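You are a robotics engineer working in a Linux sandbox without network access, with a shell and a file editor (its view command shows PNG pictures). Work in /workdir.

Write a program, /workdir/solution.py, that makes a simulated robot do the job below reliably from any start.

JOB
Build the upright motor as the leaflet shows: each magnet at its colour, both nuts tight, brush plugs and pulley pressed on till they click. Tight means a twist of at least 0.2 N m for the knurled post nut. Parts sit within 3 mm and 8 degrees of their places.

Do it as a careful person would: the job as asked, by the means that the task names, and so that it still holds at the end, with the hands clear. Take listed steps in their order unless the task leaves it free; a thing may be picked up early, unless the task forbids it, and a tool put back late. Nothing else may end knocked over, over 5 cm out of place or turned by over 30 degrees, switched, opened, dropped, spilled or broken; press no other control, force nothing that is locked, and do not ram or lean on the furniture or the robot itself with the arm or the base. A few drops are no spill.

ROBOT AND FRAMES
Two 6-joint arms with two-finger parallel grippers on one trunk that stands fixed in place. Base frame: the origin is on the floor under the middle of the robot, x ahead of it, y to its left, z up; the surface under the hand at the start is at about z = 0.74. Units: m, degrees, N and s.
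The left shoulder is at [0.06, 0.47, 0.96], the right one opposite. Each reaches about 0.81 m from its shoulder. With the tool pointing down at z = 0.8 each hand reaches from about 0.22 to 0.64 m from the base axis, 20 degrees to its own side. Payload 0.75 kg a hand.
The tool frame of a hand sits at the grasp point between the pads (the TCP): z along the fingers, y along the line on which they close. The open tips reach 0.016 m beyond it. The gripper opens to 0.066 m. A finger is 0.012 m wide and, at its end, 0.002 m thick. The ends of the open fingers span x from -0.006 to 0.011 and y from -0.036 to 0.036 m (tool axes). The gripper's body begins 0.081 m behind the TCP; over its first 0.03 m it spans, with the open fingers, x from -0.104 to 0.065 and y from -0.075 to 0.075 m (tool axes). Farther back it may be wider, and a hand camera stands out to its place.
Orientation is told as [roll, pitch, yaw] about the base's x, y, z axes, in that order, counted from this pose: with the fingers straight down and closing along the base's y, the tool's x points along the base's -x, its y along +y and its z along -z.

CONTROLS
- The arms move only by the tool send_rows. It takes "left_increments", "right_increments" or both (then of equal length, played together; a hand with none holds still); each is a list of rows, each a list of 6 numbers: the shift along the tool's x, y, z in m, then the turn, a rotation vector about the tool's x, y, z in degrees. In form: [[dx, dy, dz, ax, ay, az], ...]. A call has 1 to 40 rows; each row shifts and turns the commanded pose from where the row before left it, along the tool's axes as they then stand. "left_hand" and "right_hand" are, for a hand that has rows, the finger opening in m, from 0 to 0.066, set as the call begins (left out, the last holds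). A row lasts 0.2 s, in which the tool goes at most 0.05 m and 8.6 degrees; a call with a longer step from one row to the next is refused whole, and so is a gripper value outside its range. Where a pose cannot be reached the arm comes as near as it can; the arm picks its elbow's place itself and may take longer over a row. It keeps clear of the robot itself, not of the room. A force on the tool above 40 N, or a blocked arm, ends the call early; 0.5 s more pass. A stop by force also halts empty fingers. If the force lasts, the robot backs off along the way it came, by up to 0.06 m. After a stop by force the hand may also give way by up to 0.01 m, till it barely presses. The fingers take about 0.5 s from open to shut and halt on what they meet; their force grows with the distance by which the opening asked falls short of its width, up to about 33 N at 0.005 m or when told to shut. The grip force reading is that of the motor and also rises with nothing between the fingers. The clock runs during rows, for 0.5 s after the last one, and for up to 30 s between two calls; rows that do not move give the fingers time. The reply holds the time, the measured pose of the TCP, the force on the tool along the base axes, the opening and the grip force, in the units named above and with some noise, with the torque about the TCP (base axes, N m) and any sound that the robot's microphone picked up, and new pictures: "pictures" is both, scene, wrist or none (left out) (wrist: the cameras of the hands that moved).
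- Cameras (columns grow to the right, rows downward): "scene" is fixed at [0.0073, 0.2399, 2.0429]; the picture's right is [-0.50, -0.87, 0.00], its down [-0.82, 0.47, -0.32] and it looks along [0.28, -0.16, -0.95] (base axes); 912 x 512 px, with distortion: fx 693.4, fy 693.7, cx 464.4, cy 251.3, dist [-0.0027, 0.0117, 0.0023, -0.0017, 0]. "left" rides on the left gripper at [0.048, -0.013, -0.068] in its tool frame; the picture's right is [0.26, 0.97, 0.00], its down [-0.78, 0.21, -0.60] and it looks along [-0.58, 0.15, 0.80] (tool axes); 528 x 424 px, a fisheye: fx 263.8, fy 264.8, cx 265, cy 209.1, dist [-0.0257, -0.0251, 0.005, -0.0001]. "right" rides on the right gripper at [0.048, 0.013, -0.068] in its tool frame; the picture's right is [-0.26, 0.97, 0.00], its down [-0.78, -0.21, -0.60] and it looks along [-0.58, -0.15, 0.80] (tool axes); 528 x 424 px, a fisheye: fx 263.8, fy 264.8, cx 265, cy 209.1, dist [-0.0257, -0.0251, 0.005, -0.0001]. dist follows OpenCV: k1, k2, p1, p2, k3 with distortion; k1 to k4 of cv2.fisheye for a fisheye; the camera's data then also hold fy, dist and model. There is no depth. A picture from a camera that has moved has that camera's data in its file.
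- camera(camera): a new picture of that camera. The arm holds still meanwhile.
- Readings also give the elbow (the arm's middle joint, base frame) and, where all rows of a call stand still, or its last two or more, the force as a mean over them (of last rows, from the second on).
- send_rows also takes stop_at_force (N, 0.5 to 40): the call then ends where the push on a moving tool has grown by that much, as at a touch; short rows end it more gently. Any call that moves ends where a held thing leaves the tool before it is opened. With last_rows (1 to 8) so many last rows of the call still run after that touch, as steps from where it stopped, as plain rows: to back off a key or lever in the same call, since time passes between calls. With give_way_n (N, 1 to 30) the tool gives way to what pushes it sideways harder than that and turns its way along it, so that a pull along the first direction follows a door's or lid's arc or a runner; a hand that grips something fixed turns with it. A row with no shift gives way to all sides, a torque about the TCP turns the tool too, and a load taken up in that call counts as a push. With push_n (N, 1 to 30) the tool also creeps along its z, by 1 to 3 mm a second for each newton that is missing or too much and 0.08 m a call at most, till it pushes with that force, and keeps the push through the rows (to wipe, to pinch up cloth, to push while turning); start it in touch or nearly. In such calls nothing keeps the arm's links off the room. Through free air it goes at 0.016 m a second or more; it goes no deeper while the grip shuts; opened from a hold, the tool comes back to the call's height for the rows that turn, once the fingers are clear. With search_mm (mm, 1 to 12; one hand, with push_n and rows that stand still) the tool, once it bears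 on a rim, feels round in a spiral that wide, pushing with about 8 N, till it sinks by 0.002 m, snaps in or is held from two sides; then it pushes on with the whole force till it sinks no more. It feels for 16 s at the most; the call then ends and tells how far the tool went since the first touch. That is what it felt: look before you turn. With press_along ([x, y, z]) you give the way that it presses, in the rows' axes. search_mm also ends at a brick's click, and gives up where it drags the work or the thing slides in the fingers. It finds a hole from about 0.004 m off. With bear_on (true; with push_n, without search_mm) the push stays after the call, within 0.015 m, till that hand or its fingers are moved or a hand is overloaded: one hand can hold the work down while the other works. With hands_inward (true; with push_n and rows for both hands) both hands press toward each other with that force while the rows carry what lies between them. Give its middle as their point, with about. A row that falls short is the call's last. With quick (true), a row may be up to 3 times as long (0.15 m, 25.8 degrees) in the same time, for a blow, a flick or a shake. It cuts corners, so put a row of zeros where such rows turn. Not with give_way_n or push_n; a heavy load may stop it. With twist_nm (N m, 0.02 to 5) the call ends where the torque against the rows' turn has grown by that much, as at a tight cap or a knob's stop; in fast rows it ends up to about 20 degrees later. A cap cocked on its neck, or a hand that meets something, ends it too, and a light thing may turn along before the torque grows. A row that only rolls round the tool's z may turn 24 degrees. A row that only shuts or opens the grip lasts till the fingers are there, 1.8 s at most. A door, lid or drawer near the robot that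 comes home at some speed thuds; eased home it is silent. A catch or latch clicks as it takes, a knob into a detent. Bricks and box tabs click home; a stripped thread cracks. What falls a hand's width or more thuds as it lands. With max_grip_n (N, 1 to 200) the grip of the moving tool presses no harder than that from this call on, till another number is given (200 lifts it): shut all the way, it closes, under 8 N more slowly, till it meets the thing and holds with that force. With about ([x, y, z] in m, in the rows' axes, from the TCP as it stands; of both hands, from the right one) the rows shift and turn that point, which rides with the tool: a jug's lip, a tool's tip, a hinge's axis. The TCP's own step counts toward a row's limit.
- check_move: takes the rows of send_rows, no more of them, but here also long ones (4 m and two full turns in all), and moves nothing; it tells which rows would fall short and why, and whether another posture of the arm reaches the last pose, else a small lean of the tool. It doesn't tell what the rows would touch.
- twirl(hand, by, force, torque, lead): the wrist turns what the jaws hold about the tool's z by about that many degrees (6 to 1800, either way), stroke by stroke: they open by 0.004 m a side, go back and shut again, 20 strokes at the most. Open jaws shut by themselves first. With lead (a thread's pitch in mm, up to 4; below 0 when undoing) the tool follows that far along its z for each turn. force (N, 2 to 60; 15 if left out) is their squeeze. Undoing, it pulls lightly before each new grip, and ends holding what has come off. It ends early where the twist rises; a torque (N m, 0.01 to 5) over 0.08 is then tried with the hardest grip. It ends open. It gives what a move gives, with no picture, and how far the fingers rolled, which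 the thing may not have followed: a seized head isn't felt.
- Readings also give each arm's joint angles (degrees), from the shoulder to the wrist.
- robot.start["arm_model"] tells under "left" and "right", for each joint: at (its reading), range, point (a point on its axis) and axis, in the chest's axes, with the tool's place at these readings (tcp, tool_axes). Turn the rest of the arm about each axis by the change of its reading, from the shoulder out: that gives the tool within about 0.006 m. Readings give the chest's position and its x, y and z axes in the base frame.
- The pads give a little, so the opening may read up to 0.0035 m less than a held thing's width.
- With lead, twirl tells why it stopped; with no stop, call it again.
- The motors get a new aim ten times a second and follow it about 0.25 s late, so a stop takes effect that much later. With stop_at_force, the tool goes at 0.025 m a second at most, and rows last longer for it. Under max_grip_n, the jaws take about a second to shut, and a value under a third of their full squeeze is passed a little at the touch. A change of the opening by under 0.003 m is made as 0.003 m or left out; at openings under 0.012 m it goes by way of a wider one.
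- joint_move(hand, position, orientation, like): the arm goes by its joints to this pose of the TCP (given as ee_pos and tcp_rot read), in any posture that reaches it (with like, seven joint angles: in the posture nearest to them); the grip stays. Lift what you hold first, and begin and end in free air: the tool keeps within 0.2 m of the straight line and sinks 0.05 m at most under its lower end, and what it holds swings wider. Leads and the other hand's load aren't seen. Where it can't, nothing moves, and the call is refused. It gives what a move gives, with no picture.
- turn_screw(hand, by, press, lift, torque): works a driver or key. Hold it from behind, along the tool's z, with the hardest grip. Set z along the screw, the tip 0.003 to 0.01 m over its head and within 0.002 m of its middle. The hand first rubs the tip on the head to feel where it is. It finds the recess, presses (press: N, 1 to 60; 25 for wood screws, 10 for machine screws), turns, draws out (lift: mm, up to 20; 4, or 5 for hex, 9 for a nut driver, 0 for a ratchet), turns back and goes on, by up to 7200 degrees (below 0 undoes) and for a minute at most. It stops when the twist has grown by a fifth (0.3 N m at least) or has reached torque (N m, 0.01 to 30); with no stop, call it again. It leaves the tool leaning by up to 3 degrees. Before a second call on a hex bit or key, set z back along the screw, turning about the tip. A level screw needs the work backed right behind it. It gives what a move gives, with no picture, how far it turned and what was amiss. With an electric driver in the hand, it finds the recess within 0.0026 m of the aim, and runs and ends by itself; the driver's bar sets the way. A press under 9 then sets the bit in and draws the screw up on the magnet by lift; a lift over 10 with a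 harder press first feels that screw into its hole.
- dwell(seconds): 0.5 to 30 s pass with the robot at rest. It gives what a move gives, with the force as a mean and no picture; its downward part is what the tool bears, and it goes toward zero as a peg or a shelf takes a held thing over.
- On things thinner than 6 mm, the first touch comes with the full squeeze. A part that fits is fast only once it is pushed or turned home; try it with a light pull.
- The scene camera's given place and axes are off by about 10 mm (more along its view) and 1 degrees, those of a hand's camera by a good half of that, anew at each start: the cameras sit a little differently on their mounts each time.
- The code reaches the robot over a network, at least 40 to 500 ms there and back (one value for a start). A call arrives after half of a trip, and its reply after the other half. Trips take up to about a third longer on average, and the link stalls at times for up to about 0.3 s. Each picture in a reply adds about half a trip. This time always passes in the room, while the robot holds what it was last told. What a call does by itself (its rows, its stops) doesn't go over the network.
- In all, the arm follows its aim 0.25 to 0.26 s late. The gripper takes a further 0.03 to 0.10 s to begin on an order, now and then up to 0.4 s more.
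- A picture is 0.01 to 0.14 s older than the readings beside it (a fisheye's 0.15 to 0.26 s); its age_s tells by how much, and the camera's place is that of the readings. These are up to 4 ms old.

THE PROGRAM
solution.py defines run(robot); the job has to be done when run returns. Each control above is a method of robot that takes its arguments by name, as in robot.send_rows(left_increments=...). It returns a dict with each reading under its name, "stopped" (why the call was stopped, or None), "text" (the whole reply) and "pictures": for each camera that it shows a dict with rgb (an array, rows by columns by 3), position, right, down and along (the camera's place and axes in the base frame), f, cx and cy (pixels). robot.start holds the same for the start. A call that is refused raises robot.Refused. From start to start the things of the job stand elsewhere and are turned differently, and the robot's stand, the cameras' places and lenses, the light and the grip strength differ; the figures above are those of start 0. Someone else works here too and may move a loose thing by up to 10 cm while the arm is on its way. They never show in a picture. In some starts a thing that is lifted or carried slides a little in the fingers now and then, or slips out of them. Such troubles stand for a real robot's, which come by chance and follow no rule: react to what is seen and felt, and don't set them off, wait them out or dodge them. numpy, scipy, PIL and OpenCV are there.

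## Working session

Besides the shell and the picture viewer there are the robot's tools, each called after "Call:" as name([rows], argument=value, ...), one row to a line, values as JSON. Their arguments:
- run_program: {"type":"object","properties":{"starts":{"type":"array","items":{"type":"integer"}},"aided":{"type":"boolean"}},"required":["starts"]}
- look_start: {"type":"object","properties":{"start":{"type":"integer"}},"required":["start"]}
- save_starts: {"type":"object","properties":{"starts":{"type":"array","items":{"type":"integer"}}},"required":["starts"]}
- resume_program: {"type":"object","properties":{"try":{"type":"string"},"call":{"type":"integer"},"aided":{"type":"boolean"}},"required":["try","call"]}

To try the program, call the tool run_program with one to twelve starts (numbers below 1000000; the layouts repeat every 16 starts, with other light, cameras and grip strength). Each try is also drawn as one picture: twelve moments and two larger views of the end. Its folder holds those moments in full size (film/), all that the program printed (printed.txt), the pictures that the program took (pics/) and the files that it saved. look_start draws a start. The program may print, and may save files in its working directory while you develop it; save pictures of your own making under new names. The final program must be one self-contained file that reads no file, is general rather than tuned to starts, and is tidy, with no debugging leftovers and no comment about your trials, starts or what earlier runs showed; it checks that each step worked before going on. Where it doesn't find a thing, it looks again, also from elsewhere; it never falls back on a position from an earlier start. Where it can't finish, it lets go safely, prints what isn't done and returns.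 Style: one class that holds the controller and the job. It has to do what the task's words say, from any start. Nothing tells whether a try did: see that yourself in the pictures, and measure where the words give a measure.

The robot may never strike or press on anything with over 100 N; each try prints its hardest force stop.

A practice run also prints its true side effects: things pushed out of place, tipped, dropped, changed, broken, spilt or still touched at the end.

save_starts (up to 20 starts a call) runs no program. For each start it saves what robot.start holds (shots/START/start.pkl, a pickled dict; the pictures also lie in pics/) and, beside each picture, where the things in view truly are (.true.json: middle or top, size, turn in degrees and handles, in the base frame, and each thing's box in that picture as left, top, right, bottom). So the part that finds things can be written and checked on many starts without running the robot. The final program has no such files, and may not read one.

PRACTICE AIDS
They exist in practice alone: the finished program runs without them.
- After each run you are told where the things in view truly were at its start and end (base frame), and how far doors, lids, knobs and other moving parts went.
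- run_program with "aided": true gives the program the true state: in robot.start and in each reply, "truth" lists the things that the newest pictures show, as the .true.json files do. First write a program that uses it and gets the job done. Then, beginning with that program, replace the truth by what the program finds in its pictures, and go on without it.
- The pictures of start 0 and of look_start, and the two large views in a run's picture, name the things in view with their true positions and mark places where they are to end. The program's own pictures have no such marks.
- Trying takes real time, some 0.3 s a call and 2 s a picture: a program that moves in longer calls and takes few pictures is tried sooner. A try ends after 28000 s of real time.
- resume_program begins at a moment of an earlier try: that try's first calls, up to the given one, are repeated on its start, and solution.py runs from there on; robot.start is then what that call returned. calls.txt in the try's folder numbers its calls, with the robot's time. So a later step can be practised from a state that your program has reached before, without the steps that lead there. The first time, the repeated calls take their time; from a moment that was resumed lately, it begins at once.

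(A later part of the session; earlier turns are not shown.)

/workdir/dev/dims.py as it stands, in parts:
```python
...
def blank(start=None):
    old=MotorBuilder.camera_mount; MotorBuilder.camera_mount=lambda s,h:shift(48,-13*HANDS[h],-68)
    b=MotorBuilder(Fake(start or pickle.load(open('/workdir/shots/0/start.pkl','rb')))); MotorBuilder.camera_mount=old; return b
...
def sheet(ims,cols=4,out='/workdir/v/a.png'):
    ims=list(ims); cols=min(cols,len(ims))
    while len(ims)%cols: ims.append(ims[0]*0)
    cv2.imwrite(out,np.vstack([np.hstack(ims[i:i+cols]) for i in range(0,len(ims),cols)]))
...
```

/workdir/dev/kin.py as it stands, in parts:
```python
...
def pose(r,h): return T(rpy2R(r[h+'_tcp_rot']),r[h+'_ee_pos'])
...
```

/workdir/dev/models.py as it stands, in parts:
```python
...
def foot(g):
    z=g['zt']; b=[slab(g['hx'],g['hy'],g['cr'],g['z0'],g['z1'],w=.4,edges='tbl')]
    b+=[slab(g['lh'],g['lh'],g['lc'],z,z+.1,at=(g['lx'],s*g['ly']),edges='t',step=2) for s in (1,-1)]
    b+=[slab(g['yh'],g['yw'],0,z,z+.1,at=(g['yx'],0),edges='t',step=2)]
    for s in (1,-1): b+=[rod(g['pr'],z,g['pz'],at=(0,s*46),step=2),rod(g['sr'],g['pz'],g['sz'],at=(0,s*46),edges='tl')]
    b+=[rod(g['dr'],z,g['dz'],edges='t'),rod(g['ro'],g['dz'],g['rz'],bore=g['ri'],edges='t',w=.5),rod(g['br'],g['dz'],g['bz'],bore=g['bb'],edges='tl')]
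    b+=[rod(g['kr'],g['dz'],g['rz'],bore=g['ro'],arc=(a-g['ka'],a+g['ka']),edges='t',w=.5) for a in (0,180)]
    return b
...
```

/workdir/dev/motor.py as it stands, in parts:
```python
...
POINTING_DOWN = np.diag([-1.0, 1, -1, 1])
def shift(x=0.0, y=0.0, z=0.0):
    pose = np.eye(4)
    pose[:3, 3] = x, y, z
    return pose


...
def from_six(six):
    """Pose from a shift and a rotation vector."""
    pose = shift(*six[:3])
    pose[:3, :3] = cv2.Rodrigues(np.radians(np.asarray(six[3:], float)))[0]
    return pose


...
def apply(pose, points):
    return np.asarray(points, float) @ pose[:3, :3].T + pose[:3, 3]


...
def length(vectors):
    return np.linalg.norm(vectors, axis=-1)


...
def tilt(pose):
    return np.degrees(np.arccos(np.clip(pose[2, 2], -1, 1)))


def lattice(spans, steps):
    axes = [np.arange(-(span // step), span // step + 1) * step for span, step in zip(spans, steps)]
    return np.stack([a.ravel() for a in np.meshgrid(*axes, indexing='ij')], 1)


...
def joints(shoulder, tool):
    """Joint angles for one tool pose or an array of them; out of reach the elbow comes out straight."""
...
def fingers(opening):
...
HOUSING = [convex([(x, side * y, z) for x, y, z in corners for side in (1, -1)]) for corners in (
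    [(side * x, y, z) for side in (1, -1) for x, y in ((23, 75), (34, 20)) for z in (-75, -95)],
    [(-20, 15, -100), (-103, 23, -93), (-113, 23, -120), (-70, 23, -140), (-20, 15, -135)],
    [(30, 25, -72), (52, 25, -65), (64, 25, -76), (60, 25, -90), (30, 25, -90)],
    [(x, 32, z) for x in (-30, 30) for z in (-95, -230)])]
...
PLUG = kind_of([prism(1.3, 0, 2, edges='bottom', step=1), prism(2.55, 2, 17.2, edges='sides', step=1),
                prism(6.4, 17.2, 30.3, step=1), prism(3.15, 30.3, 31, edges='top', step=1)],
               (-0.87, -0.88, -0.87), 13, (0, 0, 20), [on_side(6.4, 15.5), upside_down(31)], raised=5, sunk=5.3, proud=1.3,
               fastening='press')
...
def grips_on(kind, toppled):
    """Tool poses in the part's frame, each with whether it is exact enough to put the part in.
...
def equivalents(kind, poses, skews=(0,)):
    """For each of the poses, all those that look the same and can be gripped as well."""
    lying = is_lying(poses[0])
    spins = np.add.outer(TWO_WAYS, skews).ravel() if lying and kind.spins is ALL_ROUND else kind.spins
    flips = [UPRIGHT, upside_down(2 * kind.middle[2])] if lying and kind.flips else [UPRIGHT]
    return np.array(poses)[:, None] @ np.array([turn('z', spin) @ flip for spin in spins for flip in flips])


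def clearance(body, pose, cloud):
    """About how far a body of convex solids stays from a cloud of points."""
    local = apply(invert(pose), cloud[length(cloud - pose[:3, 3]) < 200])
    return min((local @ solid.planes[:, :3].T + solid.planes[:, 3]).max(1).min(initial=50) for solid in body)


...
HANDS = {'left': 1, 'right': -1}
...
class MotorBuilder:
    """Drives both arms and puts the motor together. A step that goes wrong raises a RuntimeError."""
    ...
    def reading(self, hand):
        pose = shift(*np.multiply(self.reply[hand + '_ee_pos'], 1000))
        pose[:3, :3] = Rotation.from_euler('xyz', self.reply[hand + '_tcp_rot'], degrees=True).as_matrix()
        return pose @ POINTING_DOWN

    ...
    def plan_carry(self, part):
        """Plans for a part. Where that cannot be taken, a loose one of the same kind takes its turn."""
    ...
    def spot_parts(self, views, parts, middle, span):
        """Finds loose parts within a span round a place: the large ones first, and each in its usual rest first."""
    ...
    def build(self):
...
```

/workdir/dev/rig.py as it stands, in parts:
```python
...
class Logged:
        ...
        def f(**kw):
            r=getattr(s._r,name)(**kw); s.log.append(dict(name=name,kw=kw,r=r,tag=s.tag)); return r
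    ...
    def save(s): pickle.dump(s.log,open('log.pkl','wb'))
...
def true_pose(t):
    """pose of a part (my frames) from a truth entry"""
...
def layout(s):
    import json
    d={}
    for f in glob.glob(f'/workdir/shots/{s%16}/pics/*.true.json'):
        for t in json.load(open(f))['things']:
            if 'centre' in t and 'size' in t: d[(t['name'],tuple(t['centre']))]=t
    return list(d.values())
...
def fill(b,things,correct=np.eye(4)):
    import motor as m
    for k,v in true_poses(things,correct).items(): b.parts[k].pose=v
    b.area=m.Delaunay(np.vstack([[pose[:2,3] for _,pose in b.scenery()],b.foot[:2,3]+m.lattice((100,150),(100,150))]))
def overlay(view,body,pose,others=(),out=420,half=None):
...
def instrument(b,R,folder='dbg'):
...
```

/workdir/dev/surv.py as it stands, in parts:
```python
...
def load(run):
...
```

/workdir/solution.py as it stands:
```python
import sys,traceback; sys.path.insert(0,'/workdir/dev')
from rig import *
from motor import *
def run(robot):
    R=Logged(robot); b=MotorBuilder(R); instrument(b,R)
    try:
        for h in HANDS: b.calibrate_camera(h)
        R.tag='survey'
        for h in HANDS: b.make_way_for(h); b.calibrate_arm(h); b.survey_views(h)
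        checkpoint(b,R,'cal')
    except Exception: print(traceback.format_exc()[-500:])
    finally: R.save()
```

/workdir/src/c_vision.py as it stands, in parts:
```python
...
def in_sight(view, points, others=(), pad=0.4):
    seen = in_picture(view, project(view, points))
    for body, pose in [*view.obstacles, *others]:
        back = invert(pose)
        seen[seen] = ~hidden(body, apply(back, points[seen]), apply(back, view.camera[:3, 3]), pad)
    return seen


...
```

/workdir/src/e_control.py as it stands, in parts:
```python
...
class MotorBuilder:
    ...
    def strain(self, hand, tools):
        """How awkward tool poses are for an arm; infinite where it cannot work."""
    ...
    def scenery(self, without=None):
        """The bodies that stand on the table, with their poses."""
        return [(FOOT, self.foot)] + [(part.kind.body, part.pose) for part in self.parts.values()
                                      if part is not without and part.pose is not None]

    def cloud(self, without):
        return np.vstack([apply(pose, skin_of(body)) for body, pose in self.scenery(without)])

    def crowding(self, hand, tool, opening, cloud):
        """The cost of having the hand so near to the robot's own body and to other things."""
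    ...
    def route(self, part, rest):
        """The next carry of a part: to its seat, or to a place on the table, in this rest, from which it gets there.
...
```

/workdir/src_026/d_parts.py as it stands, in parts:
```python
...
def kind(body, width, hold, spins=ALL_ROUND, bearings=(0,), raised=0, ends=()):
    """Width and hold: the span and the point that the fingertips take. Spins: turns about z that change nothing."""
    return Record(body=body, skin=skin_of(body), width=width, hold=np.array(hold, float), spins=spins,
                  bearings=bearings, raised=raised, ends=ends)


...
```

```bash
cd /workdir && cat src/g_handling.py
```

```text
    # ---------------------------------------------------------- taking and putting

    def pick(self, part, plan):
        hand, arm = plan.hand, self.arms[plan.hand]
        part.pose = plan.start
        rise = apply(part.pose, part.kind.skin)[:, 2].max() - apply(part.pose @ plan.grip, FINGERTIP)[2] + 10
        self.make_way_for(hand)
        self.travel(hand, self.reachable(hand, shift(z=rise + 28) @ part.pose @ plan.grip), WIDE_OPEN)
        view = self.look(hand)
        self.confirm(part, view, 12)
        self.confirm_neighbours(part, view)
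        goal = part.pose @ plan.grip
        self.glide(hand, shift(z=rise) @ goal, opening=self.free_opening(hand, goal, part))
        self.settle(hand, shift(z=rise) @ goal, 2.0)
        self.confirm(part, self.look(hand), 4)
        goal = part.pose @ plan.grip
        goal[2, 3] += max(self.table + 0.6 - apply(goal, skin_of(fingers(self.opening(hand))))[:, 2].min(), 0)
        self.glide(hand, goal, pace=4)
        self.settle(hand, goal, 2.0, 2)
        self.debug('at grasp', None, None, None, to_six(invert(goal) @ self.tool(hand)))
        opening = self.opening(hand)
        self.squeeze(hand, 0, max_grip_n=200)
        self.debug('shut', None, None, None, (self.opening(hand), self.reply[hand + '_finger_force']))
        if abs(self.opening(hand) + 1 - part.kind.width) > 4:
            self.squeeze(hand, opening)
            self.lose(part, part.pose, 'was not gripped well')
        grip = invert(part.pose) @ self.tool(hand)
        part.grip = grip @ shift(y=(invert(grip) @ plan.grip)[1, 3])
        part.home, part.pose, arm.held = part.pose, None, part
        self.lift(hand, 30)
        self.refit_held(hand, self.look(hand))

    def let_go(self, hand, pose):
        arm = self.arms[hand]
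        part, arm.held = arm.held, None
        part.pose = pose
        self.squeeze(hand, self.free_opening(hand, self.tool(hand), part))
        self.lift(hand, 36)

    def set_down(self, hand, pose):
        """Puts the held part on the table."""
        part = self.arms[hand].held
        self.travel(hand, self.reachable(hand, shift(z=25) @ pose @ part.grip))
        self.refit_held(hand, self.look(hand))
        self.glide(hand, shift(z=8) @ pose @ part.grip)
        self.settle(hand, shift(z=8) @ pose @ part.grip, 2.0, 3)
        self.glide(hand, shift(z=-3) @ pose @ part.grip, pace=2)
        self.debug('set down', None, None, None, to_six(invert(pose) @ self.carried(hand)))
        self.let_go(hand, shift(*self.carried(hand)[:2, 3] - pose[:2, 3]) @ pose)

    def empty_hands(self):
        for hand, arm in self.arms.items():
            if arm.held:
                self.set_down(hand, arm.held.home)

    # ---------------------------------------------------------- putting a part in

    def over_seat(self, seat, height, host=None):
        """The true pose of a part on its way down to its seat, at a height over the table."""
        pose = shift(z=height - seat[2, 3]) @ seat
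        result = self.foot @ pose
        if host:
            result[:2, 3] = (self.parts[host].pose @ invert(self.parts[host].seat) @ pose)[:2, 3]
        return result

    def align(self, hand, seat):
        """Holds the part just over its first mouth and measures both anew."""
        part = self.arms[hand].held
        height, _, host = part.mouths[0]
        self.travel(hand, self.reachable(hand, self.over_seat(seat, height + 18, host) @ part.grip, 594))
        for hover, tolerance in ((12, 2.5), (6, 1.2), (6, 1.2)):
            before = self.over_seat(seat, height + hover, host) @ part.grip
            self.settle(hand, before, tolerance, point=invert(part.grip)[:3, 3])
            view = self.look(hand)
            seen = self.refit_held(hand, view)
            self.refit_motor(view)
            if host:
                self.refit_host(self.parts[host], view)
            change = to_six(invert(before) @ self.over_seat(seat, height + hover, host) @ part.grip)
            if seen and hover == 6 and length(change) < 1.2:
                return
        if not seen:
            raise RuntimeError(f'the {part.name} cannot be made out between the fingers')

    def thread(self, hand, mouth, play, lift, doubt):
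        """Pecks about a mouth, a true point, ever deeper, until the held part's lower end sinks in."""
        arm, part = self.arms[hand], self.arms[hand].held
        point, spots = invert(part.grip)[:3, 3], lattice((4.5, 4.5), (0.3, 0.3))
        sight = mouth[:2] - apply(self.tool(hand), arm.mount[:3, 3])[:2]
        belief = np.exp(-0.5 * (length(spots) ** 2 - 0.6 * (spots @ sight / length(sight)) ** 2) / doubt ** 2)
        nearby = length(spots[:, None] - spots) < play
        at = self.carried(hand)[:3, 3] - mouth
        q = joints(arm.shoulder, shift(z=-5.2 - at[2]) @ arm.command)
        for _ in range(9):
            aim = spots[(nearby @ belief).argmax()]
            q = self.steer(hand, q, point, np.r_[0.7 * (aim - at[:2]), -0.4])
            self.bounce(hand, q, lift)
            at = self.carried(hand)[:3, 3] - mouth
            self.debug('peck', None, None, None, (mouth[2] - self.table, aim, at, self.reply[hand + '_wrist_force']))
            if at[2] < -2.3:
                excess = at[:2] * max(1 - 0.7 * play / length(at[:2]), 0)
                part.grip = invert(shift(*-excess) @ self.carried(hand)) @ self.tool(hand)
                return True
            belief *= 1 - 0.8 * np.exp(-0.5 * (length(spots - at[:2]) / (0.6 * play)) ** 2)
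        return False

    def lower(self, hand, goal):
        """Lowers the held part toward a true pose, and tells how far above it the part has stayed."""
        self.glide(hand, shift(*goal[:3, 3] - self.carried(hand)[:3, 3]) @ self.tool(hand), pace=3)
        self.debug('lower', None, None, None, (goal[2, 3] - self.table, self.carried(hand)[:3, 3] - goal[:3, 3], self.reply[hand + '_wrist_force']))
        return self.carried(hand)[2, 3] - goal[2, 3]

    def enter(self, hand, seat, doubt):
        """Takes the held part through its mouths and down to its seat. Tells whether it is seen to have got there."""
        part = self.arms[hand].held
        top = part.mouths[0][0]
        for height, play, host in part.mouths:
            if height < top and self.lower(hand, self.over_seat(seat, height + 3, host)) > 6:
                return False
            lift = 27 if height == top else min(top - height + 9, 27)
            if not self.thread(hand, self.over_seat(seat, height, host)[:3, 3], play, lift, doubt):
                return False
        for depth in (3, 5):
            self.lower(hand, self.over_seat(seat, seat[2, 3] + part.kind.proud - depth, host))
            self.refit_held(hand, self.look(hand))
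            pose = self.foot @ seat
            self.debug('bedded', None, None, None, to_six(invert(pose) @ self.carried(hand)))
            if self.carried(hand)[2, 3] - pose[2, 3] < part.kind.proud + 2.6:
                return lines_up(part.kind, pose, self.carried(hand), 1.5)
        return False

    def put_in(self, hand, seat):
        part, self.clicked = self.arms[hand].held, False
        for doubt in (0.9, 1.4, 2.0):
            self.align(hand, seat)
            if self.enter(hand, seat, doubt) or self.clicked:
                break
        else:
            raise RuntimeError(f'the {part.name} does not go in')
        if part.kind is PULLEY:
            self.press(hand, apply(invert(part.grip), part.kind.hold), 30)
        part.fitted = True
        self.let_go(hand, self.foot @ shift(z=part.kind.proud) @ part.seat)
        self.check_seated(hand, part, part.kind.proud)

    def bring(self, part):
        """Takes a loose part to its seat, by way of the table where one carry will not do."""
        for _ in range(4):
            plan = self.plan_carry(part)
            self.pick(part, plan)
            if plan.seat is not None:
                self.put_in(plan.hand, plan.seat)
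                return
            self.set_down(plan.hand, plan.end)
        raise RuntimeError(f'the {part.name} gets no nearer to its place')

    # ---------------------------------------------------------- pressing home

    def press(self, hand, point, most):
        """Presses down ever harder at a point on the tool, until something clicks."""
        q = self.aims(hand)
        for force in range(5, most + 1, 5):
            if self.clicked or not self.send(hand, [self.loaded(hand, q, point, force)], rest=2, may_stop=True):
                break
            self.debug('press', None, None, None, (force, apply(invert(self.foot) @ self.tool(hand), point), self.reply[hand + '_wrist_force']))
        self.send(hand, [q], may_stop=True)

    def press_home(self, part):
        """Presses on a part with the fingertips; they straddle the shaft that comes through the pulley."""
        top, opening = [0, 0, 2 * part.kind.middle[2]], 9 if part.kind is PULLEY else 0
        hand, tool = self.stance_over(part, apply(part.pose, top), opening)
        self.make_way_for(hand)
        self.travel(hand, self.reachable(hand, shift(z=30) @ tool), 40)
        self.gap_under(part, self.look(hand))
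        tool = shift(*apply(part.pose, top) - apply(tool, FINGERTIP)) @ tool
        self.glide(hand, shift(z=9) @ tool, opening=opening)
        self.settle(hand, shift(z=9) @ tool, tries=7)
        self.glide(hand, shift(z=-2) @ tool, pace=2)
        self.press(hand, FINGERTIP, 45)
        self.lift(hand, 40)
        self.squeeze(hand, 40)
        self.check_seated(hand, part, 0)
        if not self.clicked:
            raise RuntimeError(f'the {part.name} has not clicked')

    # ---------------------------------------------------------- the nuts

    def nut_stance(self, hand, nut, height):
        """Tool pose with the wrist's axis through a nut and the fingertips at a height, as upright as the arm reaches."""
        shoulder, at = self.arms[hand].shoulder, apply(self.foot, [*nut.seat[:2, 3], height])
        lean = np.degrees(np.arcsin(max(length(at[:2] - shoulder[:2]) - 582, 0) / (WRIST_TO_TCP + FINGERTIP[2])))
        return shift(*at) @ turn('z', heading(at - shoulder)) @ turn('y', -lean) @ POINTING_DOWN @ shift(z=-FINGERTIP[2])

    def wind_back(self, hand, nut):
        """Opens, turns the wrist back for a stroke and corrects what the arm has drifted from the nut."""
        point = FINGERTIP * [0, 0, 1]
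        for attempt in range(4):
            off = apply(self.tool(hand), point) - apply(self.nut_stance(hand, nut, 90.5), point)
            if attempt and length(off) < 2:
                break
            q = self.steer(hand, self.aims(hand), point, -0.5 * off)
            self.send(hand, [q], opening=NUT_OPENING)
            self.roll(hand, -140 - q[5], 23, wait=3 if attempt else 0)
        self.debug('centred', None, None, None, (attempt, off))

    def tighten(self, hand, nut):
        """Turns a nut with the hardest grip, pressing down to hold the foot. Tells whether the twist was reached."""
        aims = self.aims(hand)
        self.roll(hand, -15 - aims[5], 23)
        self.settle(hand, self.nut_stance(hand, nut, 88) @ turn('z', -15) @ shift(-2.5), 1.4)
        self.squeeze(hand, 0, max_grip_n=200)
        q, gripped = self.aims(hand), self.opening(hand) > NUT.width - 4
        self.send(hand, [self.loaded(hand, q, FINGERTIP, 11)], rest=2)
        self.debug('loaded', None, None, None, (self.opening(hand), apply(invert(self.foot) @ self.tool(hand), FINGERTIP), self.reply[hand + '_wrist_force']))
        stopped = self.roll(hand, 36, 1.5, twist_nm=TIGHT)
        self.debug('tightened', None, None, None, (self.opening(hand), self.angles(hand)[5], np.dot(self.reply[hand + '_torque'], self.reading(hand)[:3, 2]), apply(invert(self.foot) @ self.tool(hand), FINGERTIP)))
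        self.send(hand, [np.r_[q[:5], self.angles(hand)[5]]], may_stop=True)
        self.squeeze(hand, NUT_OPENING)
        self.bounce(hand, np.r_[aims[:5], self.angles(hand)[5]])
        return gripped and 'torque' in str(stopped)

    def screw_down(self, nut):
        """Runs a nut down its stud in strokes of a light grip, then tightens it."""
        hand = self.nearer_hand(nut.pose)
        self.make_way_for(hand)
        self.travel(hand, self.reachable(hand, self.nut_stance(hand, nut, 118), 594), NUT_OPENING)
        self.refit_motor(self.look(hand))
        self.glide(hand, self.nut_stance(hand, nut, 95), pace=4)
        self.settle(hand, self.nut_stance(hand, nut, 95), 1.5)
        self.roll(hand, -140 - self.aims(hand)[5], 23, wait=3)  # the arm sags onto its aim while the wrist turns
        signs = 0
        for _ in range(24):
            self.wind_back(hand, nut)
            gap = self.gap_under(nut, self.look(hand))
            if gap == np.inf:
                self.check_seated(hand, nut, NUT.proud)
                raise RuntimeError(f'the {nut.name} was out of sight')
            signs = signs + (gap < 0.5) if gap < 2.5 else 0
            if signs > 2 and self.tighten(hand, nut):
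                self.lift(hand, 30)
                self.check_seated(hand, nut, 0)
                return
            if signs > 2:
                self.wind_back(hand, nut)
            signs += 3 * bool(self.roll(hand, 280, 14, wait=7, opening=0, max_grip_n=7, twist_nm=0.06))
        raise RuntimeError(f'the {nut.name} does not get tight')

    # ---------------------------------------------------------- the job

    def install(self, part):
        """Does one step of the leaflet, and begins it anew after a mishap. Tells whether it is done."""
        for _ in range(6):
            try:
                self.empty_hands()
                self.find(part)
                if not part.fitted:
                    self.bring(part)
                if part.kind.fastening == 'screw':
                    self.screw_down(part)
                elif part.kind.fastening == 'press' and not self.clicked:
                    self.press_home(part)
                return True
            except RuntimeError as mishap:
                print(f'{part.name}: {mishap}')
                self.debug('MISHAP', None, None, None, mishap)
        return False

    def stand_clear(self):
        for _ in range(3):
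            try:
                self.empty_hands()
                for hand in HANDS:
                    self.park(hand)
                return
            except RuntimeError as mishap:
                print(f'while standing clear: {mishap}')

    def build(self):
        to_do = [name for name, *_ in STEPS]
        while to_do and self.install(self.parts[to_do[0]]):
            self.debug('DONE', None, None, None, to_do[0])
            del to_do[0]
        self.stand_clear()
        print('Not done: ' + ', '.join(to_do) if to_do else 'The motor is built.')


def run(robot):
    MotorBuilder(robot).build()
```

```bash
cd /workdir && cat build py show dev/rig.py dev/dims.py dev/fake.py dev/surv.py; cat /tmp/plans.py; ls runs | tail -20; ls shots
```

```text
#!/bin/bash
cd /workdir; cat src/[a-z]_*.py > dev/motor.py
#!/bin/bash
export PYTHONPATH=$PYTHONPATH:/workdir/dev
export OMP_NUM_THREADS=1 OPENBLAS_NUM_THREADS=1
exec python3 "$@"
#!/usr/bin/env python3
"""show RUN pattern... : montage of dbg pictures into v/a.png"""
import sys,glob,cv2,numpy as np
run=glob.glob(f'/workdir/runs/{sys.argv[1]}*')[0]; fs=[f for p in sys.argv[2:] for f in sorted(glob.glob(f'{run}/dbg/*{p}*'))] if not sys.argv[2].startswith('p:') else [f for p in sys.argv[2:] for f in sorted(glob.glob(f'{run}/pics/{p[2:]}*.png'))]
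ims=[cv2.imread(f) if '/dbg/' in f else cv2.rotate(cv2.imread(f),cv2.ROTATE_180) for f in fs[:12]]; c=min(len(ims),4 if ims[0].shape[1]<500 else 3)
while len(ims)%c: ims.append(ims[0]*0)
cv2.imwrite('/workdir/v/a.png',np.vstack([np.hstack(ims[i:i+c]) for i in range(0,len(ims),c)]))
"""dev harness: logs calls, checkpoints the builder"""
import pickle, numpy as np, time, os, cv2, glob
cv2.setNumThreads(1)
np.set_printoptions(precision=2, suppress=True, linewidth=200)
class Logged:
    base=0
    def __init__(s, robot):
        s._r=robot; s.start=robot.start; s.Refused=robot.Refused; s.log=[dict(name='start',kw={},r=robot.start,tag='')]; s.tag=''
    def __getattr__(s,name):
        def f(**kw):
            r=getattr(s._r,name)(**kw); s.log.append(dict(name=name,kw=kw,r=r,tag=s.tag)); return r
        return f
    def save(s): pickle.dump(s.log,open('log.pkl','wb'))
def truth(r,name): return [t for t in r.get('truth',[]) if name in t['name']]
def true_pose(t):
    """pose of a part (my frames) from a truth entry"""
    import motor as m
    c=np.array(t['centre'])*1e3; n=t['name']; yaw=t['yaw']; h=t['size'][2]*1e3
    if 'foot' in n or 'block' in n: yaw+=90
    if 'plug' in n and c[2]<750: return m.shift(*c)@m.turn('z',yaw)@m.turn('y',-90)@m.shift(z=-15.5)
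    if 'plug' in n: h=31
    M=m.shift(*c)@m.turn('z',yaw)@m.shift(z=-h/2)
    return M@m.shift(-19.5) if 'magnet' in n else M
def layout(s):
    import json
    d={}
    for f in glob.glob(f'/workdir/shots/{s%16}/pics/*.true.json'):
        for t in json.load(open(f))['things']:
            if 'centre' in t and 'size' in t: d[(t['name'],tuple(t['centre']))]=t
    return list(d.values())
def true_poses(things,correct=np.eye(4)):
    import motor as m
    out={}
    for name in [s[0] for s in m.STEPS]+['parts block']:
        key={'ring':'yoke ring','left nut':'nut','right nut':'nut','left plug':'brush plug','right plug':'brush plug'}.get(name,name)
        T=sorted([t for t in things if key in t['name']],key=lambda t:-t['centre'][1])
        if T: out[name]=correct@true_pose(T[-1] if 'right' in name else T[0])
    return out
def fill(b,things,correct=np.eye(4)):
    import motor as m
    for k,v in true_poses(things,correct).items(): b.parts[k].pose=v
    b.area=m.Delaunay(np.vstack([[pose[:2,3] for _,pose in b.scenery()],b.foot[:2,3]+m.lattice((100,150),(100,150))]))
def overlay(view,body,pose,others=(),out=420,half=None):
    import motor as m
    _,uv,_,_=m.visible_edges(view,body,pose,others)
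    if not len(uv): uv=np.array([[264.,212]]); half=200
    c=(uv.min(0)+uv.max(0))/2; half=half or (uv.max(0)-uv.min(0)).max()/2+14; s=out/2/half
    im=cv2.warpAffine(view.lens['rgb'][:,:,::-1],np.array([[-s,0,out/2+s*c[0]],[0,-s,out/2+s*c[1]]]),(out,out),flags=cv2.INTER_CUBIC)
    im=(255*(im/255.)**.75).astype(np.uint8)
    for u in uv: cv2.circle(im,tuple(int(v) for v in (out/2-(u-c)*s)*4),3,(0,255,0),-1,cv2.LINE_8,2)
    return im
KINDS='RING RED_MAGNET BLUE_MAGNET ARMATURE COLLAR BRIDGE NUT PLUG PULLEY BLOCK'.split()
def instrument(b,R,folder='dbg'):
    os.makedirs(folder,exist_ok=True); out=open('debug.txt','a')
    def debug(tag,view,body,found,info=None):
        n=len(R.log)-1+R.base; line=f"{n} {tag} "+(f"sup {found.support:.2f} n {found.seen:.0f} " if found is not None else '')+(' '.join(str(x if isinstance(x,(str,list,bool)) else np.round(x,2)) for x in info) if isinstance(info,tuple) else str(info))
        if tag=='DONE':
            line+=f" t={b.reply['time_s']:.0f} "+str([(t['name'][:9],(np.array(t['centre'])*1e3).round().astype(int).tolist(),t['yaw'],t.get('tilt')) for t in [t for l in R.log if l['r'].get('pictures') for t in [l['r'].get('truth',[])]][-1] if (info.split()[-1] in t['name'] or 'foot' in t['name']) and 'centre' in t and 'size' in t])
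        out.write(line+'\n'); out.flush()
        if tag in('DONE','MISHAP','route'): checkpoint(b,R,f'{n:04d}')
        if view is not None:
            im=overlay(view,body,found.pose); cv2.putText(im,f'{n} {tag} {found.support:.2f}',(4,14),0,.5,(0,0,255),1); cv2.imwrite(f"{folder}/{n:04d}_{tag.replace(' ','_')}.jpg",im)
    b.debug=debug
def checkpoint(b,R,name):
    d={k:v for k,v in b.__dict__.items() if k not in('robot','debug','reply')}
    import sys; m=sys.modules[type(b).__module__]
    kinds={id(getattr(m,k)):k for k in KINDS}
    class P(pickle.Pickler):
        def persistent_id(s,o): return kinds.get(id(o))
    with open(f'ck_{name}.pkl','wb') as f: P(f).dump((d,len(R.log)-1+R.base))
def restore(b,R,path):
    import motor as m
    class U(pickle.Unpickler):
        def persistent_load(s,k): return getattr(m,k.upper(),None)
    d,R.base=U(open(path,'rb')).load(); b.__dict__.update(d); b.robot=R; b.reply=R.start
def notes(r): return [l for l in r['text'].split('\n') if not l.startswith(('left_','right_','chest','left joints','right joints'))]
def all_truth(log):
    d={}
    for l in log:
        for t in l['r'].get('truth',[]):
            if 'centre' in t and 'size' in t: d.setdefault((t['name'],tuple(np.round(t['centre'],2))),t)
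    return list(d.values())
"""offline: rebuild views from a run's log, fit model dimensions"""
from rig import *
from motor import *
import sys, motor
class Fake:
    def __init__(s,start): s.start=start
def blank(start=None):
    old=MotorBuilder.camera_mount; MotorBuilder.camera_mount=lambda s,h:shift(48,-13*HANDS[h],-68)
    b=MotorBuilder(Fake(start or pickle.load(open('/workdir/shots/0/start.pkl','rb')))); MotorBuilder.camera_mount=old; return b
def rundir(run): return glob.glob(f'/workdir/runs/{run}*')[0]
def builder(run,n):
    """state at the last checkpoint at or before call n"""
    b=blank(); f=rundir(run)+'/ck_cal.pkl' if n=='cal' else [f for f in sorted(glob.glob(rundir(run)+'/ck_0*.pkl')+glob.glob(rundir(run)+'/ck_1*.pkl')) if int(f[-8:-4])<=n][-1]
    restore(b,b.robot,f); return b
def log_of(run): return pickle.load(open(rundir(run)+'/log.pkl','rb'))
def view_at(b,L,n,base=0):
    r=L[n-base]['r']; b.reply=r; hand=[h for h in r['pictures'] if h!='scene'][0]
    v=make_view(r['pictures'][hand]); v.hand,v.angles,v.jaws,v.n=hand,b.angles(hand),fingers(b.opening(hand)),n
    return b.situate(v)
def talk(b): b.debug=lambda tag,view,body,found,info=None: print(tag,f"sup {found.support:.2f} n {found.seen:.0f}" if found else '',*([x if isinstance(x,(str,list,bool)) else np.round(x,2) for x in info] if isinstance(info,tuple) else [info]))
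def dimfit(model,g,free,items,reaches=(5,4,3,2,2),sig=2.,pose_sd=(10,10,10,5,5,.01)):
    """items: [view, pose, others, group]; poses in a group move together (in the body frame)"""
    g0=dict(g); groups=sorted({it[3] for it in items}); nf=len(free)
    for reach in reaches:
        A=[];D=[];W=[]
        for v,M,others,grp in items:
            eye=apply(invert(M),v.camera[:3,3]); body=model(g); E=outline(body,eye)
            ok=~hidden(body,E[:,:3],eye)&in_sight(v,apply(M,E[:,:3]),others); i=np.flatnonzero(ok)
            P=apply(M,E[i,:3]); uv=project(v,P); al=(project(v,P+.05*E[i,3:6]@M[:3,:3].T)-uv)/.05; sc=length(al)+1e-9; n=al[:,::-1]*[1,-1]/sc[:,None]
            d,st=nearest_edges(v,uv,n,reach); J=np.zeros((len(i),nf+6*len(groups)))
            for a,key in enumerate(free):
                for e in (.002,-.002):
                    E2=outline(model({**g,key:g[key]+e}),eye)
                    if len(E2)==len(E): J[:,a]=((project(v,apply(M,E2[i,:3]))-uv)*n).sum(1)/e; break
            k=nf+6*groups.index(grp)
            J[:,k:k+6]=np.stack([((project(v,apply(M@from_six(e),E[i,:3]))-uv)*n).sum(1)/1e-3 for e in np.eye(6)*1e-3],1)
            A.append(J);D.append(d);W.append(np.minimum(st,20)/20*E[i,6]*np.minimum(1,sc/1.5))
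        A=np.vstack(A);d=np.concatenate(D);w0=np.concatenate(W);x=np.zeros(A.shape[1])
        pr=np.r_[np.full(nf,1/sig**2),np.tile(1/np.square(pose_sd),len(groups))]; b0=np.r_[[g0[k]-g[k] for k in free],np.zeros(6*len(groups))]
        for c in (reach,reach/2,reach/3,reach/4):
            w=w0/(1+((d-A@x)/c)**2); H=A.T@(A*w[:,None])+np.diag(pr); x=np.linalg.solve(H,A.T@(w*d)+pr*b0)
        for a,key in enumerate(free): g[key]+=x[a]
        for it in items: k=nf+6*groups.index(it[3]); it[1]=it[1]@from_six(x[k:k+6])
    sd=np.sqrt(np.diag(np.linalg.inv(H)))[:nf]*.5
    print('med res',np.median(np.abs(d-A@x)[w0>0]).round(3),{k:f'{g[k]:.2f}±{s:.2f}' for k,s in zip(free,sd)})
def sheet(ims,cols=4,out='/workdir/v/a.png'):
    ims=list(ims); cols=min(cols,len(ims))
    while len(ims)%cols: ims.append(ims[0]*0)
    cv2.imwrite(out,np.vstack([np.hstack(ims[i:i+cols]) for i in range(0,len(ims),cols)]))
def crop(view,centre,half,out=500,gamma=.75):
    c=project(view,np.array(centre,float)); s=out/2/half
    im=cv2.warpAffine(view.lens['rgb'][:,:,::-1],np.array([[-s,0,out/2+s*c[0]],[0,-s,out/2+s*c[1]]]),(out,out),flags=cv2.INTER_CUBIC)
    return (255*(im/255.)**gamma).astype(np.uint8)
"""kinematic stand-in for the robot, to catch Python errors: ./py dev/fake.py START"""
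from rig import *
import motor as m, sys, runpy, tempfile
class Ideal:
    class Refused(Exception): pass
    def __init__(s,n):
        s.start=pickle.load(open(f'/workdir/shots/{n}/start.pkl','rb')); s.start['truth']=layout(n); s.b=m.MotorBuilder(s); s.pose={h:s.b.reading(h) for h in m.HANDS}; s.w={h:.066 for h in m.HANDS}; s.t=0; s.n=0; s.twists=0
    def send_rows(s,**k):
        r=dict(s.start); r['stopped']=None; r['text']='x'; s.n+=1
        for h in m.HANDS:
            rows=k.get(h+'_increments')
            if rows is not None:
                assert 1<=len(rows)<=40,len(rows); s.t+=.2*len(rows)+.8
                for row in rows:
                    row=np.array(row,float); assert m.length(row[:3])<=.05 and (m.length(row[3:])<=8.6 or (not row[:5].any() and abs(row[5])<=24)),row
                    s.pose[h]=s.pose[h]@m.from_six(row*[1e3,1e3,1e3,1,1,1])
                    if m.length(m.apply(s.pose[h],[0,0,-m.WRIST_TO_TCP])-s.b.arms[h].shoulder)>602: print('REACH',s.n)
            if h+'_hand' in k: assert 0<=k[h+'_hand']<=.066; s.w[h]=k[h+'_hand'] or .058
            r[h+'_ee_pos']=s.pose[h][:3,3]/1e3; r[h+'_tcp_rot']=m.Rotation.from_matrix((s.pose[h]@m.POINTING_DOWN)[:3,:3]).as_euler('xyz',degrees=True); r[h+'_gripper_width']=s.w[h]
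        if 'twist_nm' in k:
            s.twists+=1
            if s.twists%3==0: r['stopped']='twist'
        return r
if __name__=='__main__':
    n=int(sys.argv[1]); R=Ideal(n); foot=true_pose([t for t in layout(n) if 'foot' in t['name']][0])
    ok=lambda pose:m.Record(pose=pose,support=.9,seen=200.)
    m.fit=lambda views,body,pose,*a,**k:ok(pose); m.search=lambda views,body,poses,*a,**k:[poses[len(poses)//2]]; m.spot_foot=lambda *a:ok(foot)
    m.locate_camera=lambda picture,nominal,opening:ok(nominal)
    os.chdir(tempfile.mkdtemp()); Logged.save=lambda s:None; import rig; rig.overlay=lambda *a,**k:np.zeros((8,8,3),np.uint8)
    runpy.run_path('/workdir/solution.py')['run'](R); print('calls',R.n,'time',round(R.t),os.getcwd())
from dims import *
def load(run):
    L=log_of(run); b=builder(run,'cal'); b.parts=blank().parts
    N=[n for n,l in enumerate(L) if l['tag']=='survey' and l['r'].get('pictures')]
    for n in N:
        v=view_at(b,L,n)
        if not any(h==v.hand and np.allclose(q,b.angles(h)) for h,q,_ in b.sightings):
            f=refit_foot(v,b.foot,8)
            if f.support>.7 and f.seen>100: b.note_sighting(v,f.pose)
    V=[view_at(b,L,n) for n in N]; T=all_truth(L[:N[-1]+1])
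    return b,V,true_poses(T,b.foot@invert(true_pose([t for t in T if 'foot' in t['name']][0])))
RUNS=['027_start%d'%n for n in (19,25,28,30,34,39,45,58)]+['026_start0','026_start6']
if __name__=='__main__':
    for run in RUNS[int(sys.argv[1])::int(sys.argv[2])]:
        b,V,T=load(run); M={}; b.debug=lambda tag,view,body,found,info=None: M.__setitem__(info[0],found.merit); t0=time.time()
        b.spot_parts(V,list(b.parts.values()),b.foot[:2,3]+[15,15],(230,315)); out=[]
        for k,p in b.parts.items():
            if p.pose is None: out.append(f'{k}:MISSING {M[k]:.2f}'); continue
            e=min((length(apply(p.pose,p.kind.middle)-apply(t,p.kind.middle)),length(p.pose[:3,2]-t[:3,2])*57) for kk,t in T.items() if b.parts[kk].kind is p.kind)
            out.append(f"{k.split()[-1][:4]} {M[k]:.2f}/{e[0]:.1f}"+(f'/{e[1]:.0f}d' if e[1]>1.5 else ''))
        print(run[4:],*out,f'{time.time()-t0:.0f}s',flush=True)
from dims import *
import sys
for s in map(int,sys.argv[1:]):
    R=Fake(pickle.load(open(f'/workdir/shots/{s}/start.pkl','rb'))); b=MotorBuilder(R); T=layout(s)
    b.foot=true_pose([t for t in T if 'foot' in t['name']][0]); fill(b,T); out=[]; t0=time.time(); last=[]
    b.debug=lambda *a: last.append(sum(c for _,c in a[4][1])+5*(len(a[4][1])/2-1))
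    for p in b.parts[:11]:
        if p.pose is None: out.append('?'); continue
        txt=''
        for k in range(4):
            try: pl=b.route(p)
            except Mishap: txt+='FAIL'; break
            t=pl.start@pl.grip; sk=abs(np.degrees(np.arcsin(t[2,1])))
            txt+=f"{pl.hand[0]}{tilt(t@POINTING_DOWN):.0f}"+(f"s{sk:.0f}" if sk>1 else '')+f"/{last[-1]:.0f}"+('' if pl.seat is not None else '>')
            if pl.seat is not None: break
            p.pose=pl.end
        out.append(txt); p.pose=b.foot@p.seat
    print(s,' '.join(out),f'{time.time()-t0:.0f}s',flush=True)
017_start0
018_start0
019_start0
020_start0
021_start0
022_start0
023_start0
024_start0
025_start0
025_start6
026_start0
026_start6
027_start19
027_start25
027_start28
027_start30
027_start34
027_start39
027_start45
027_start58
0
1
10
11
12
13
14
15
2
3
4
5
6
7
8
9
```

```bash
cd /workdir && cat > dev/wrapper.py <<'EOF'
import sys, traceback
sys.path.insert(0, '/workdir/dev')
from rig import Logged, instrument
import motor


def run(robot):
    R = Logged(robot)
    try:
        b = motor.MotorBuilder(R)
        instrument(b, R)
        b.build()
        print('time', R.log[-1]['r']['time_s'], 'calls', len(R.log))
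    except Exception:
        traceback.print_exc(file=sys.stdout)
    finally:
        R.save()
EOF
cp dev/wrapper.py solution.py
cat > dev/fake.py <<'EOF'
"""kinematic stand-in for the robot, to catch Python errors: ./py dev/fake.py START"""
from rig import *
import motor as m, sys, runpy, tempfile
class Ideal:
    class Refused(Exception): pass
    def __init__(s,n):
        s.start=pickle.load(open(f'/workdir/shots/{n}/start.pkl','rb')); s.start['truth']=layout(n); s.b=m.MotorBuilder(s); s.pose={h:s.b.reading(h) for h in m.HANDS}; s.w={h:.066 for h in m.HANDS}; s.t=0; s.n=0; s.twists=0; s.width=0
    def send_rows(s,**k):
        r=dict(s.start); r['stopped']=None; r['text']='x'; s.n+=1
        for h in m.HANDS:
            rows=k.get(h+'_increments')
            if rows is not None:
                assert 1<=len(rows)<=40,len(rows); s.t+=.2*len(rows)+.8
                for row in rows:
                    row=np.array(row,float); assert m.length(row[:3])<=.05 and (m.length(row[3:])<=8.6 or (not row[:5].any() and abs(row[5])<=24)),row
                    s.pose[h]=s.pose[h]@m.from_six(row*[1e3,1e3,1e3,1,1,1])
                    if m.length(m.apply(s.pose[h],[0,0,-m.WRIST_TO_TCP])-s.b.arms[h].shoulder)>602: print('REACH',s.n)
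                    q=m.joints(s.b.arms[h].shoulder,s.pose[h])
                    if abs(q[5])>178 or q[4]<10 or q[4]>125 or abs(q[3])>170: print('JOINT',s.n,q)
            if h+'_hand' in k: assert 0<=k[h+'_hand']<=.066; s.w[h]=k[h+'_hand'] or s.width/1e3
            r[h+'_ee_pos']=s.pose[h][:3,3]/1e3; r[h+'_tcp_rot']=m.Rotation.from_matrix((s.pose[h]@m.POINTING_DOWN)[:3,:3]).as_euler('xyz',degrees=True); r[h+'_gripper_width']=s.w[h]
        if 'twist_nm' in k:
            s.twists+=1
            if s.twists%3==0 or k['twist_nm']>.2: r['stopped']='the torque grew'
        r['time_s']=s.t
        if s.click: r['heard']='snap'; s.click=False
        return r
    click=False
if __name__=='__main__':
    n=int(sys.argv[1]); foot=true_pose([t for t in layout(n) if 'foot' in t['name']][0])
    ok=lambda pose:m.Record(pose=pose,support=.9,seen=200.)
    m.fit=lambda views,body,pose,*a,**k:ok(k.get('prior') if k.get('prior') is not None else pose); m.search=lambda views,body,poses,*a,**k:[poses[len(poses)//2]]; m.spot_foot=lambda *a:ok(foot)
    m.locate_camera=lambda picture,nominal,opening:nominal
    R=Ideal(n); B=m.MotorBuilder
    B.spot_parts=lambda b,*a:fill(b,layout(n))
    def hook(name,f):
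        old=getattr(B,name); setattr(B,name,lambda b,*a,**k:(f(b,*a),old(b,*a,**k))[1])
    hook('install',lambda b,p:setattr(R,'width',p.kind.width-1)); hook('press',lambda b,*a:setattr(R,'click',True))
    os.chdir(tempfile.mkdtemp()); Logged.save=lambda s:None; import rig; rig.overlay=lambda *a,**k:np.zeros((8,8,3),np.uint8)
    runpy.run_path('/workdir/dev/wrapper.py')['run'](R); print('calls',R.n,'time',round(R.t),os.getcwd())
EOF
cat > dev/plans.py <<'EOF'
from dims import *
import sys
for s in map(int,sys.argv[1:]):
    b=blank(pickle.load(open(f'/workdir/shots/{s}/start.pkl','rb'))); T=layout(s)
    b.foot=true_pose([t for t in T if 'foot' in t['name']][0]); fill(b,T); out=[]; t0=time.time(); last=[]
    b.debug=lambda *a: last.append(sum(c for _,c in a[4][1])+5*(len(a[4][1])/2-1))
    for p in list(b.parts.values())[:11]:
        if p.pose is None: out.append('?'); continue
        txt=''
        for k in range(4):
            try: pl=b.plan_carry(p)
            except RuntimeError: txt+='FAIL'; break
            t=pl.start@pl.grip; sk=abs(np.degrees(np.arcsin(t[2,1])))
            txt+=f"{pl.hand[0]}{tilt(t@POINTING_DOWN):.0f}"+(f"s{sk:.0f}" if sk>1 else '')+f"/{last[-1]:.0f}"+('' if pl.seat is not None else '>')
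            if pl.seat is not None: break
            p.pose=pl.end
        out.append(txt); p.pose=b.foot@p.seat; p.fitted=True
    print(s,' '.join(out),f'{time.time()-t0:.0f}s',flush=True)
EOF
./build; (time ./py dev/fake.py 6) 2>&1 | tail -30
```

```text
The motor is built.
time 943.2000000000016 calls 382
calls 381 time 943 /tmp/tmpd9sqir93

real	0m6.547s
user	0m6.241s
sys	0m0.193s
```

```bash
cd /workdir && (./py dev/plans.py 0 1 2 3 4 5 6 7 > /tmp/p0.txt 2>&1 & ./py dev/plans.py 8 9 10 11 12 13 14 15 > /tmp/p1.txt 2>&1; wait; cat /tmp/p0.txt /tmp/p1.txt)
```

```text
0 l0/0 l0/2 l0/2 r20/2 r20/4 l5/0 l0/0 r10/2 l21s8/13>r40/6 r40/8 r25/2 4s
1 l20/2 l15/7 l25/9 l30/3 l25/4 l25/4 l20/2 r15/3 r31s8/10 r46s8/11 r30/3 2s
2 l5/0 l0/2 l0/2 l35/4 l0/0 l0/0 l0/0 l15/2 l8s8/16>l50/8 r41s8/9 r5/5>l0/0 4s
3 l5/0 l5/9 l5/3 l5/0 l5/1 l10/1 l10/1 l20/2 r26s24/20 FAIL r30/4 5s
4 l5/0 l0/2 l0/2 l0/0 l15/2 l20/2 l0/0 l10/1 r45/10 l37s32/24 l25/2 3s
5 l5/0 l0/2 l5/4 l5/0 l25/4 l10/1 r10/6>l0/0 l15/1 r40/6 r10/12>l40/7 r30/3 4s
6 l5/0 l0/2 l10/4 r10/1 l15/2 l10/0 l0/0 r5/0 r41s8/8 r41s8/8 r15/1 2s
7 r0/0 r5/3 r15/5 r0/0 r30/6 l30/4 r0/0 r5/0 r21s8/14>r40/6 r10/12>l40/6 r0/0 4s
8 l15/1 l10/4 r20/6 r0/0 r0/1 l20/2 r10/1 r5/0 l10/13>r40/6 r50s8/10 r5/0 4s
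9 r15/1 r20/6 r0/2 r0/0 r0/1 l40/7 r10/1 r0/0 r19s16/16 r50/8 r5/0 2s
10 l20/1 l0/2 l5/4 r10/1 l10/2 l10/0 l20/2 r5/0 r10/12>r40/6 r21s8/14>l40/7 r15/1 5s
11 l30/3 l0/2 l5/4 l10/0 l5/2 l10/1 l0/0 l25/3 r33s32/24 r41s8/9 l10/0 2s
12 l25/2 l20/7 r5/2 l25/2 r10/2 r35/17>r25/3 r15/2 r0/0 r21s8/15>r40/6 r0/11>l40/6 r10/1 5s
13 l5/0 l0/3 l5/4 l10/0 l10/2 l10s10/10>l10/1 l0/0 l20/2 r20/17>l50/9 r38s24/22 l35/4 5s
14 r15/1 l0/7>r0/1 r10/4 r25/2 r0/0 l30/4 r0/0 r5/0 r5/1 r40/9 r0/0 3s
15 l5/0 l0/2 l5/3 r30/3 l5/2 l10/1 l0/0 l20/2 l31s8/15>r40/6 r19s16/15>l40/7 r30/3 4s
```

```bash
cd /workdir && cat > /tmp/l3.py <<'EOF'
from dims import *
s=3
b=blank(pickle.load(open(f'/workdir/shots/{s}/start.pkl','rb'))); T=layout(s)
b.foot=true_pose([t for t in T if 'foot' in t['name']][0]); fill(b,T)
print(b.foot[:3,3])
for p in b.parts.values(): print(p.name,apply(p.pose,p.kind.middle),p.pose[:3,2])
print([a.shoulder for a in b.arms.values()])
for p in list(b.parts.values())[:8]: p.pose=b.foot@p.seat; p.fitted=True
for name in('left plug','right plug'):
  part=b.parts[name]; cloud=b.cloud(part); rows=[]
  for hand in HANDS:
    for grip,exact in grips_on(PLUG,True):
        for pose in equivalents(PLUG,[part.pose],range(-32,33,8))[0]:
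            t=pose@grip; st=max(b.strain(hand,t),b.strain(hand,shift(z=40)@t))
            if st<np.inf: rows.append((st,hand,tilt(t@POINTING_DOWN),b.crowding(hand,t,21,cloud),clearance(fingers(21),t,cloud),clearance(HOUSING,t,cloud)))
  print(name,len(rows))
  for r in sorted(rows)[:8]: print(r)
EOF
./py /tmp/l3.py
```

```text
[450.  60. 740.]
ring [330.    94.99 756.  ] [0. 0. 1.]
red magnet [369.05 250.88 759.  ] [0. 0. 1.]
blue magnet [432.04 160.87 759.  ] [0. 0. 1.]
armature [427.   266.98 789.  ] [0. 0. 1.]
collar [320.02  10.98 743.9 ] [0. 0. 1.]
bridge [568. 235. 744.] [0. 0. 1.]
left nut [337.02 -56.   746.  ] [0. 0. 1.]
right nut [387.99 -73.99 746.  ] [0. 0. 1.]
left plug [512.   -50.   745.99] [ 0.87 -0.48  0.  ]
right plug [470.   -67.   745.99] [-0.22  0.97  0.  ]
pulley [ 338.99 -154.    746.2 ] [0. 0. 1.]
parts block [552. -28. 751.] [0. 0. 1.]
[array([ 59.9, 470. , 959.8]), array([  59.9, -470. ,  959.8])]
left plug 64
(array(2.53), 'right', np.float64(21.47966320447439), inf, np.float64(-1.8353940970654605), np.float64(3.5284983891072788))
(array(2.54), 'right', np.float64(21.479663204474406), inf, np.float64(-3.433006541066012), np.float64(0.5999122948329898))
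(array(2.77), 'right', np.float64(30.952130679569727), inf, np.float64(-1.0018095362474781), np.float64(-1.8387463066701244))
(array(2.88), 'right', np.float64(12.78076620326886), inf, np.float64(-3.7228607641562608), np.float64(6.1199225549459015))
(array(2.97), 'right', np.float64(30.952130679569738), inf, np.float64(-1.7393542727300542), np.float64(-0.6052053235651442))
(array(2.98), 'right', np.float64(12.780766203268831), inf, np.float64(-3.7228607641562608), np.float64(6.113682431085259))
(array(3.09), 'right', np.float64(18.798451255588706), inf, np.float64(-3.3851417407215116), np.float64(12.446768245028181))
(array(3.21), 'left', np.float64(40.00000000000001), inf, np.float64(-0.9634954752193305), np.float64(-16.540260301991395))
right plug 105
(array(0.67), 'right', np.float64(10.000000000000012), 0.0, np.float64(16.5082363944096), np.float64(28.836204470625447))
(array(0.83), 'right', np.float64(19.999999999999993), 0.0, np.float64(17.303208526126333), np.float64(42.98925139040737))
(array(0.94), 'right', np.float64(7.999999999999981), np.float64(0.06568723157848176), np.float64(17.465364526309237), np.float64(10.359261990072767))
(array(1.01), 'right', np.float64(12.780766203268831), 0.0, np.float64(18.06139940544837), np.float64(28.625525479421995))
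(array(1.09), 'right', np.float64(10.000000000000012), 0.0, np.float64(16.508236394409543), np.float64(17.639791083902974))
(array(1.16), 'right', np.float64(19.999999999999993), 0.0, np.float64(17.30320852612629), np.float64(37.23308086093887))
(array(1.5), 'right', np.float64(21.47966320447439), 0.0, np.float64(18.775247217955517), np.float64(43.277605556717035))
(array(1.58), 'right', np.float64(12.780766203268831), 0.0, np.float64(18.06139940544837), np.float64(18.02625339974614))
```

View /workdir/shots/3/pics/000_scene.png

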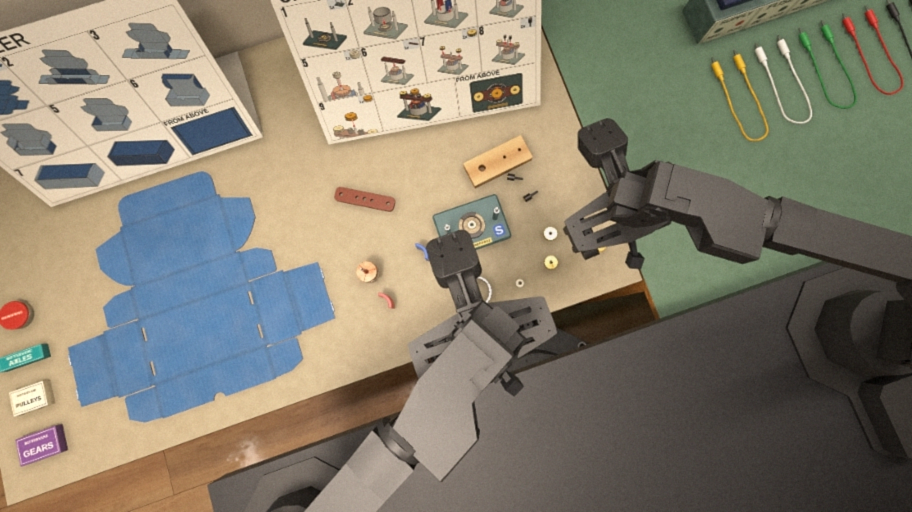

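```bash
cd /workdir && cat > /tmp/l3b.py <<'EOF'
from surv import *
b,V,T=load('027_start19')
b.spot_parts(V,list(b.parts.values()),b.foot[:2,3]+[15,15],(230,315))
for k in('left plug','right plug'): print(k,apply(b.parts[k].pose,PLUG.middle),b.parts[k].pose[:3,2],T[k][:3,2])
print([t for t in layout(3) if 'plug' in t['name']])
ims=[]
for k in('left plug','right plug'):
    p=b.parts[k].pose; vs=sorted([v for v in V if in_sight(v,apply(p,PLUG.skin)).all()],key=lambda v:length(v.camera[:3,3]-p[:3,3]))
    ims+=[overlay(v,PLUG.body,p,half=50) for v in vs[:2]]
sheet(ims)
last=[]; b.debug=lambda *a: last.append(a[4])
b.area=Delaunay(np.vstack([[pose[:2,3] for _,pose in b.scenery()],b.foot[:2,3]+lattice((100,150),(100,150))]))
for p in list(b.parts.values())[:8]: p.pose=b.foot@p.seat; p.fitted=True
for k in('left plug','right plug'):
    b.route(b.parts[k],PLUG.rests[0]); print(last[-1])
EOF
./py /tmp/l3b.py
```

```text
left plug [520.66 -53.07 747.1 ] [0.48 0.88 0.  ] [ 0.87 -0.49  0.  ]
right plug [477.84 -69.46 747.25] [-0.22  0.98 -0.  ] [-0.22  0.98  0.  ]
[{'name': 'black brush plug', 'centre': [0.512, -0.05, 0.746], 'size': [0.013, 0.013, 0.031], 'yaw': 151.0, 'tilt': 90, 'foot_top_z': [0.737, 0.755], 'box': [146, 196, 155, 205]}, {'name': 'black brush plug', 'centre': [0.47, -0.067, 0.746], 'size': [0.013, 0.013, 0.031], 'yaw': -77.0, 'tilt': 90, 'foot_top_z': [0.74, 0.753]}]Traceback (most recent call last):
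  File "/tmp/l3b.py", line 15, in <module>
    b.route(b.parts[k],PLUG.rests[0]); print(last[-1])
                                             ~~~~^^^^
IndexError: list index out of range
```

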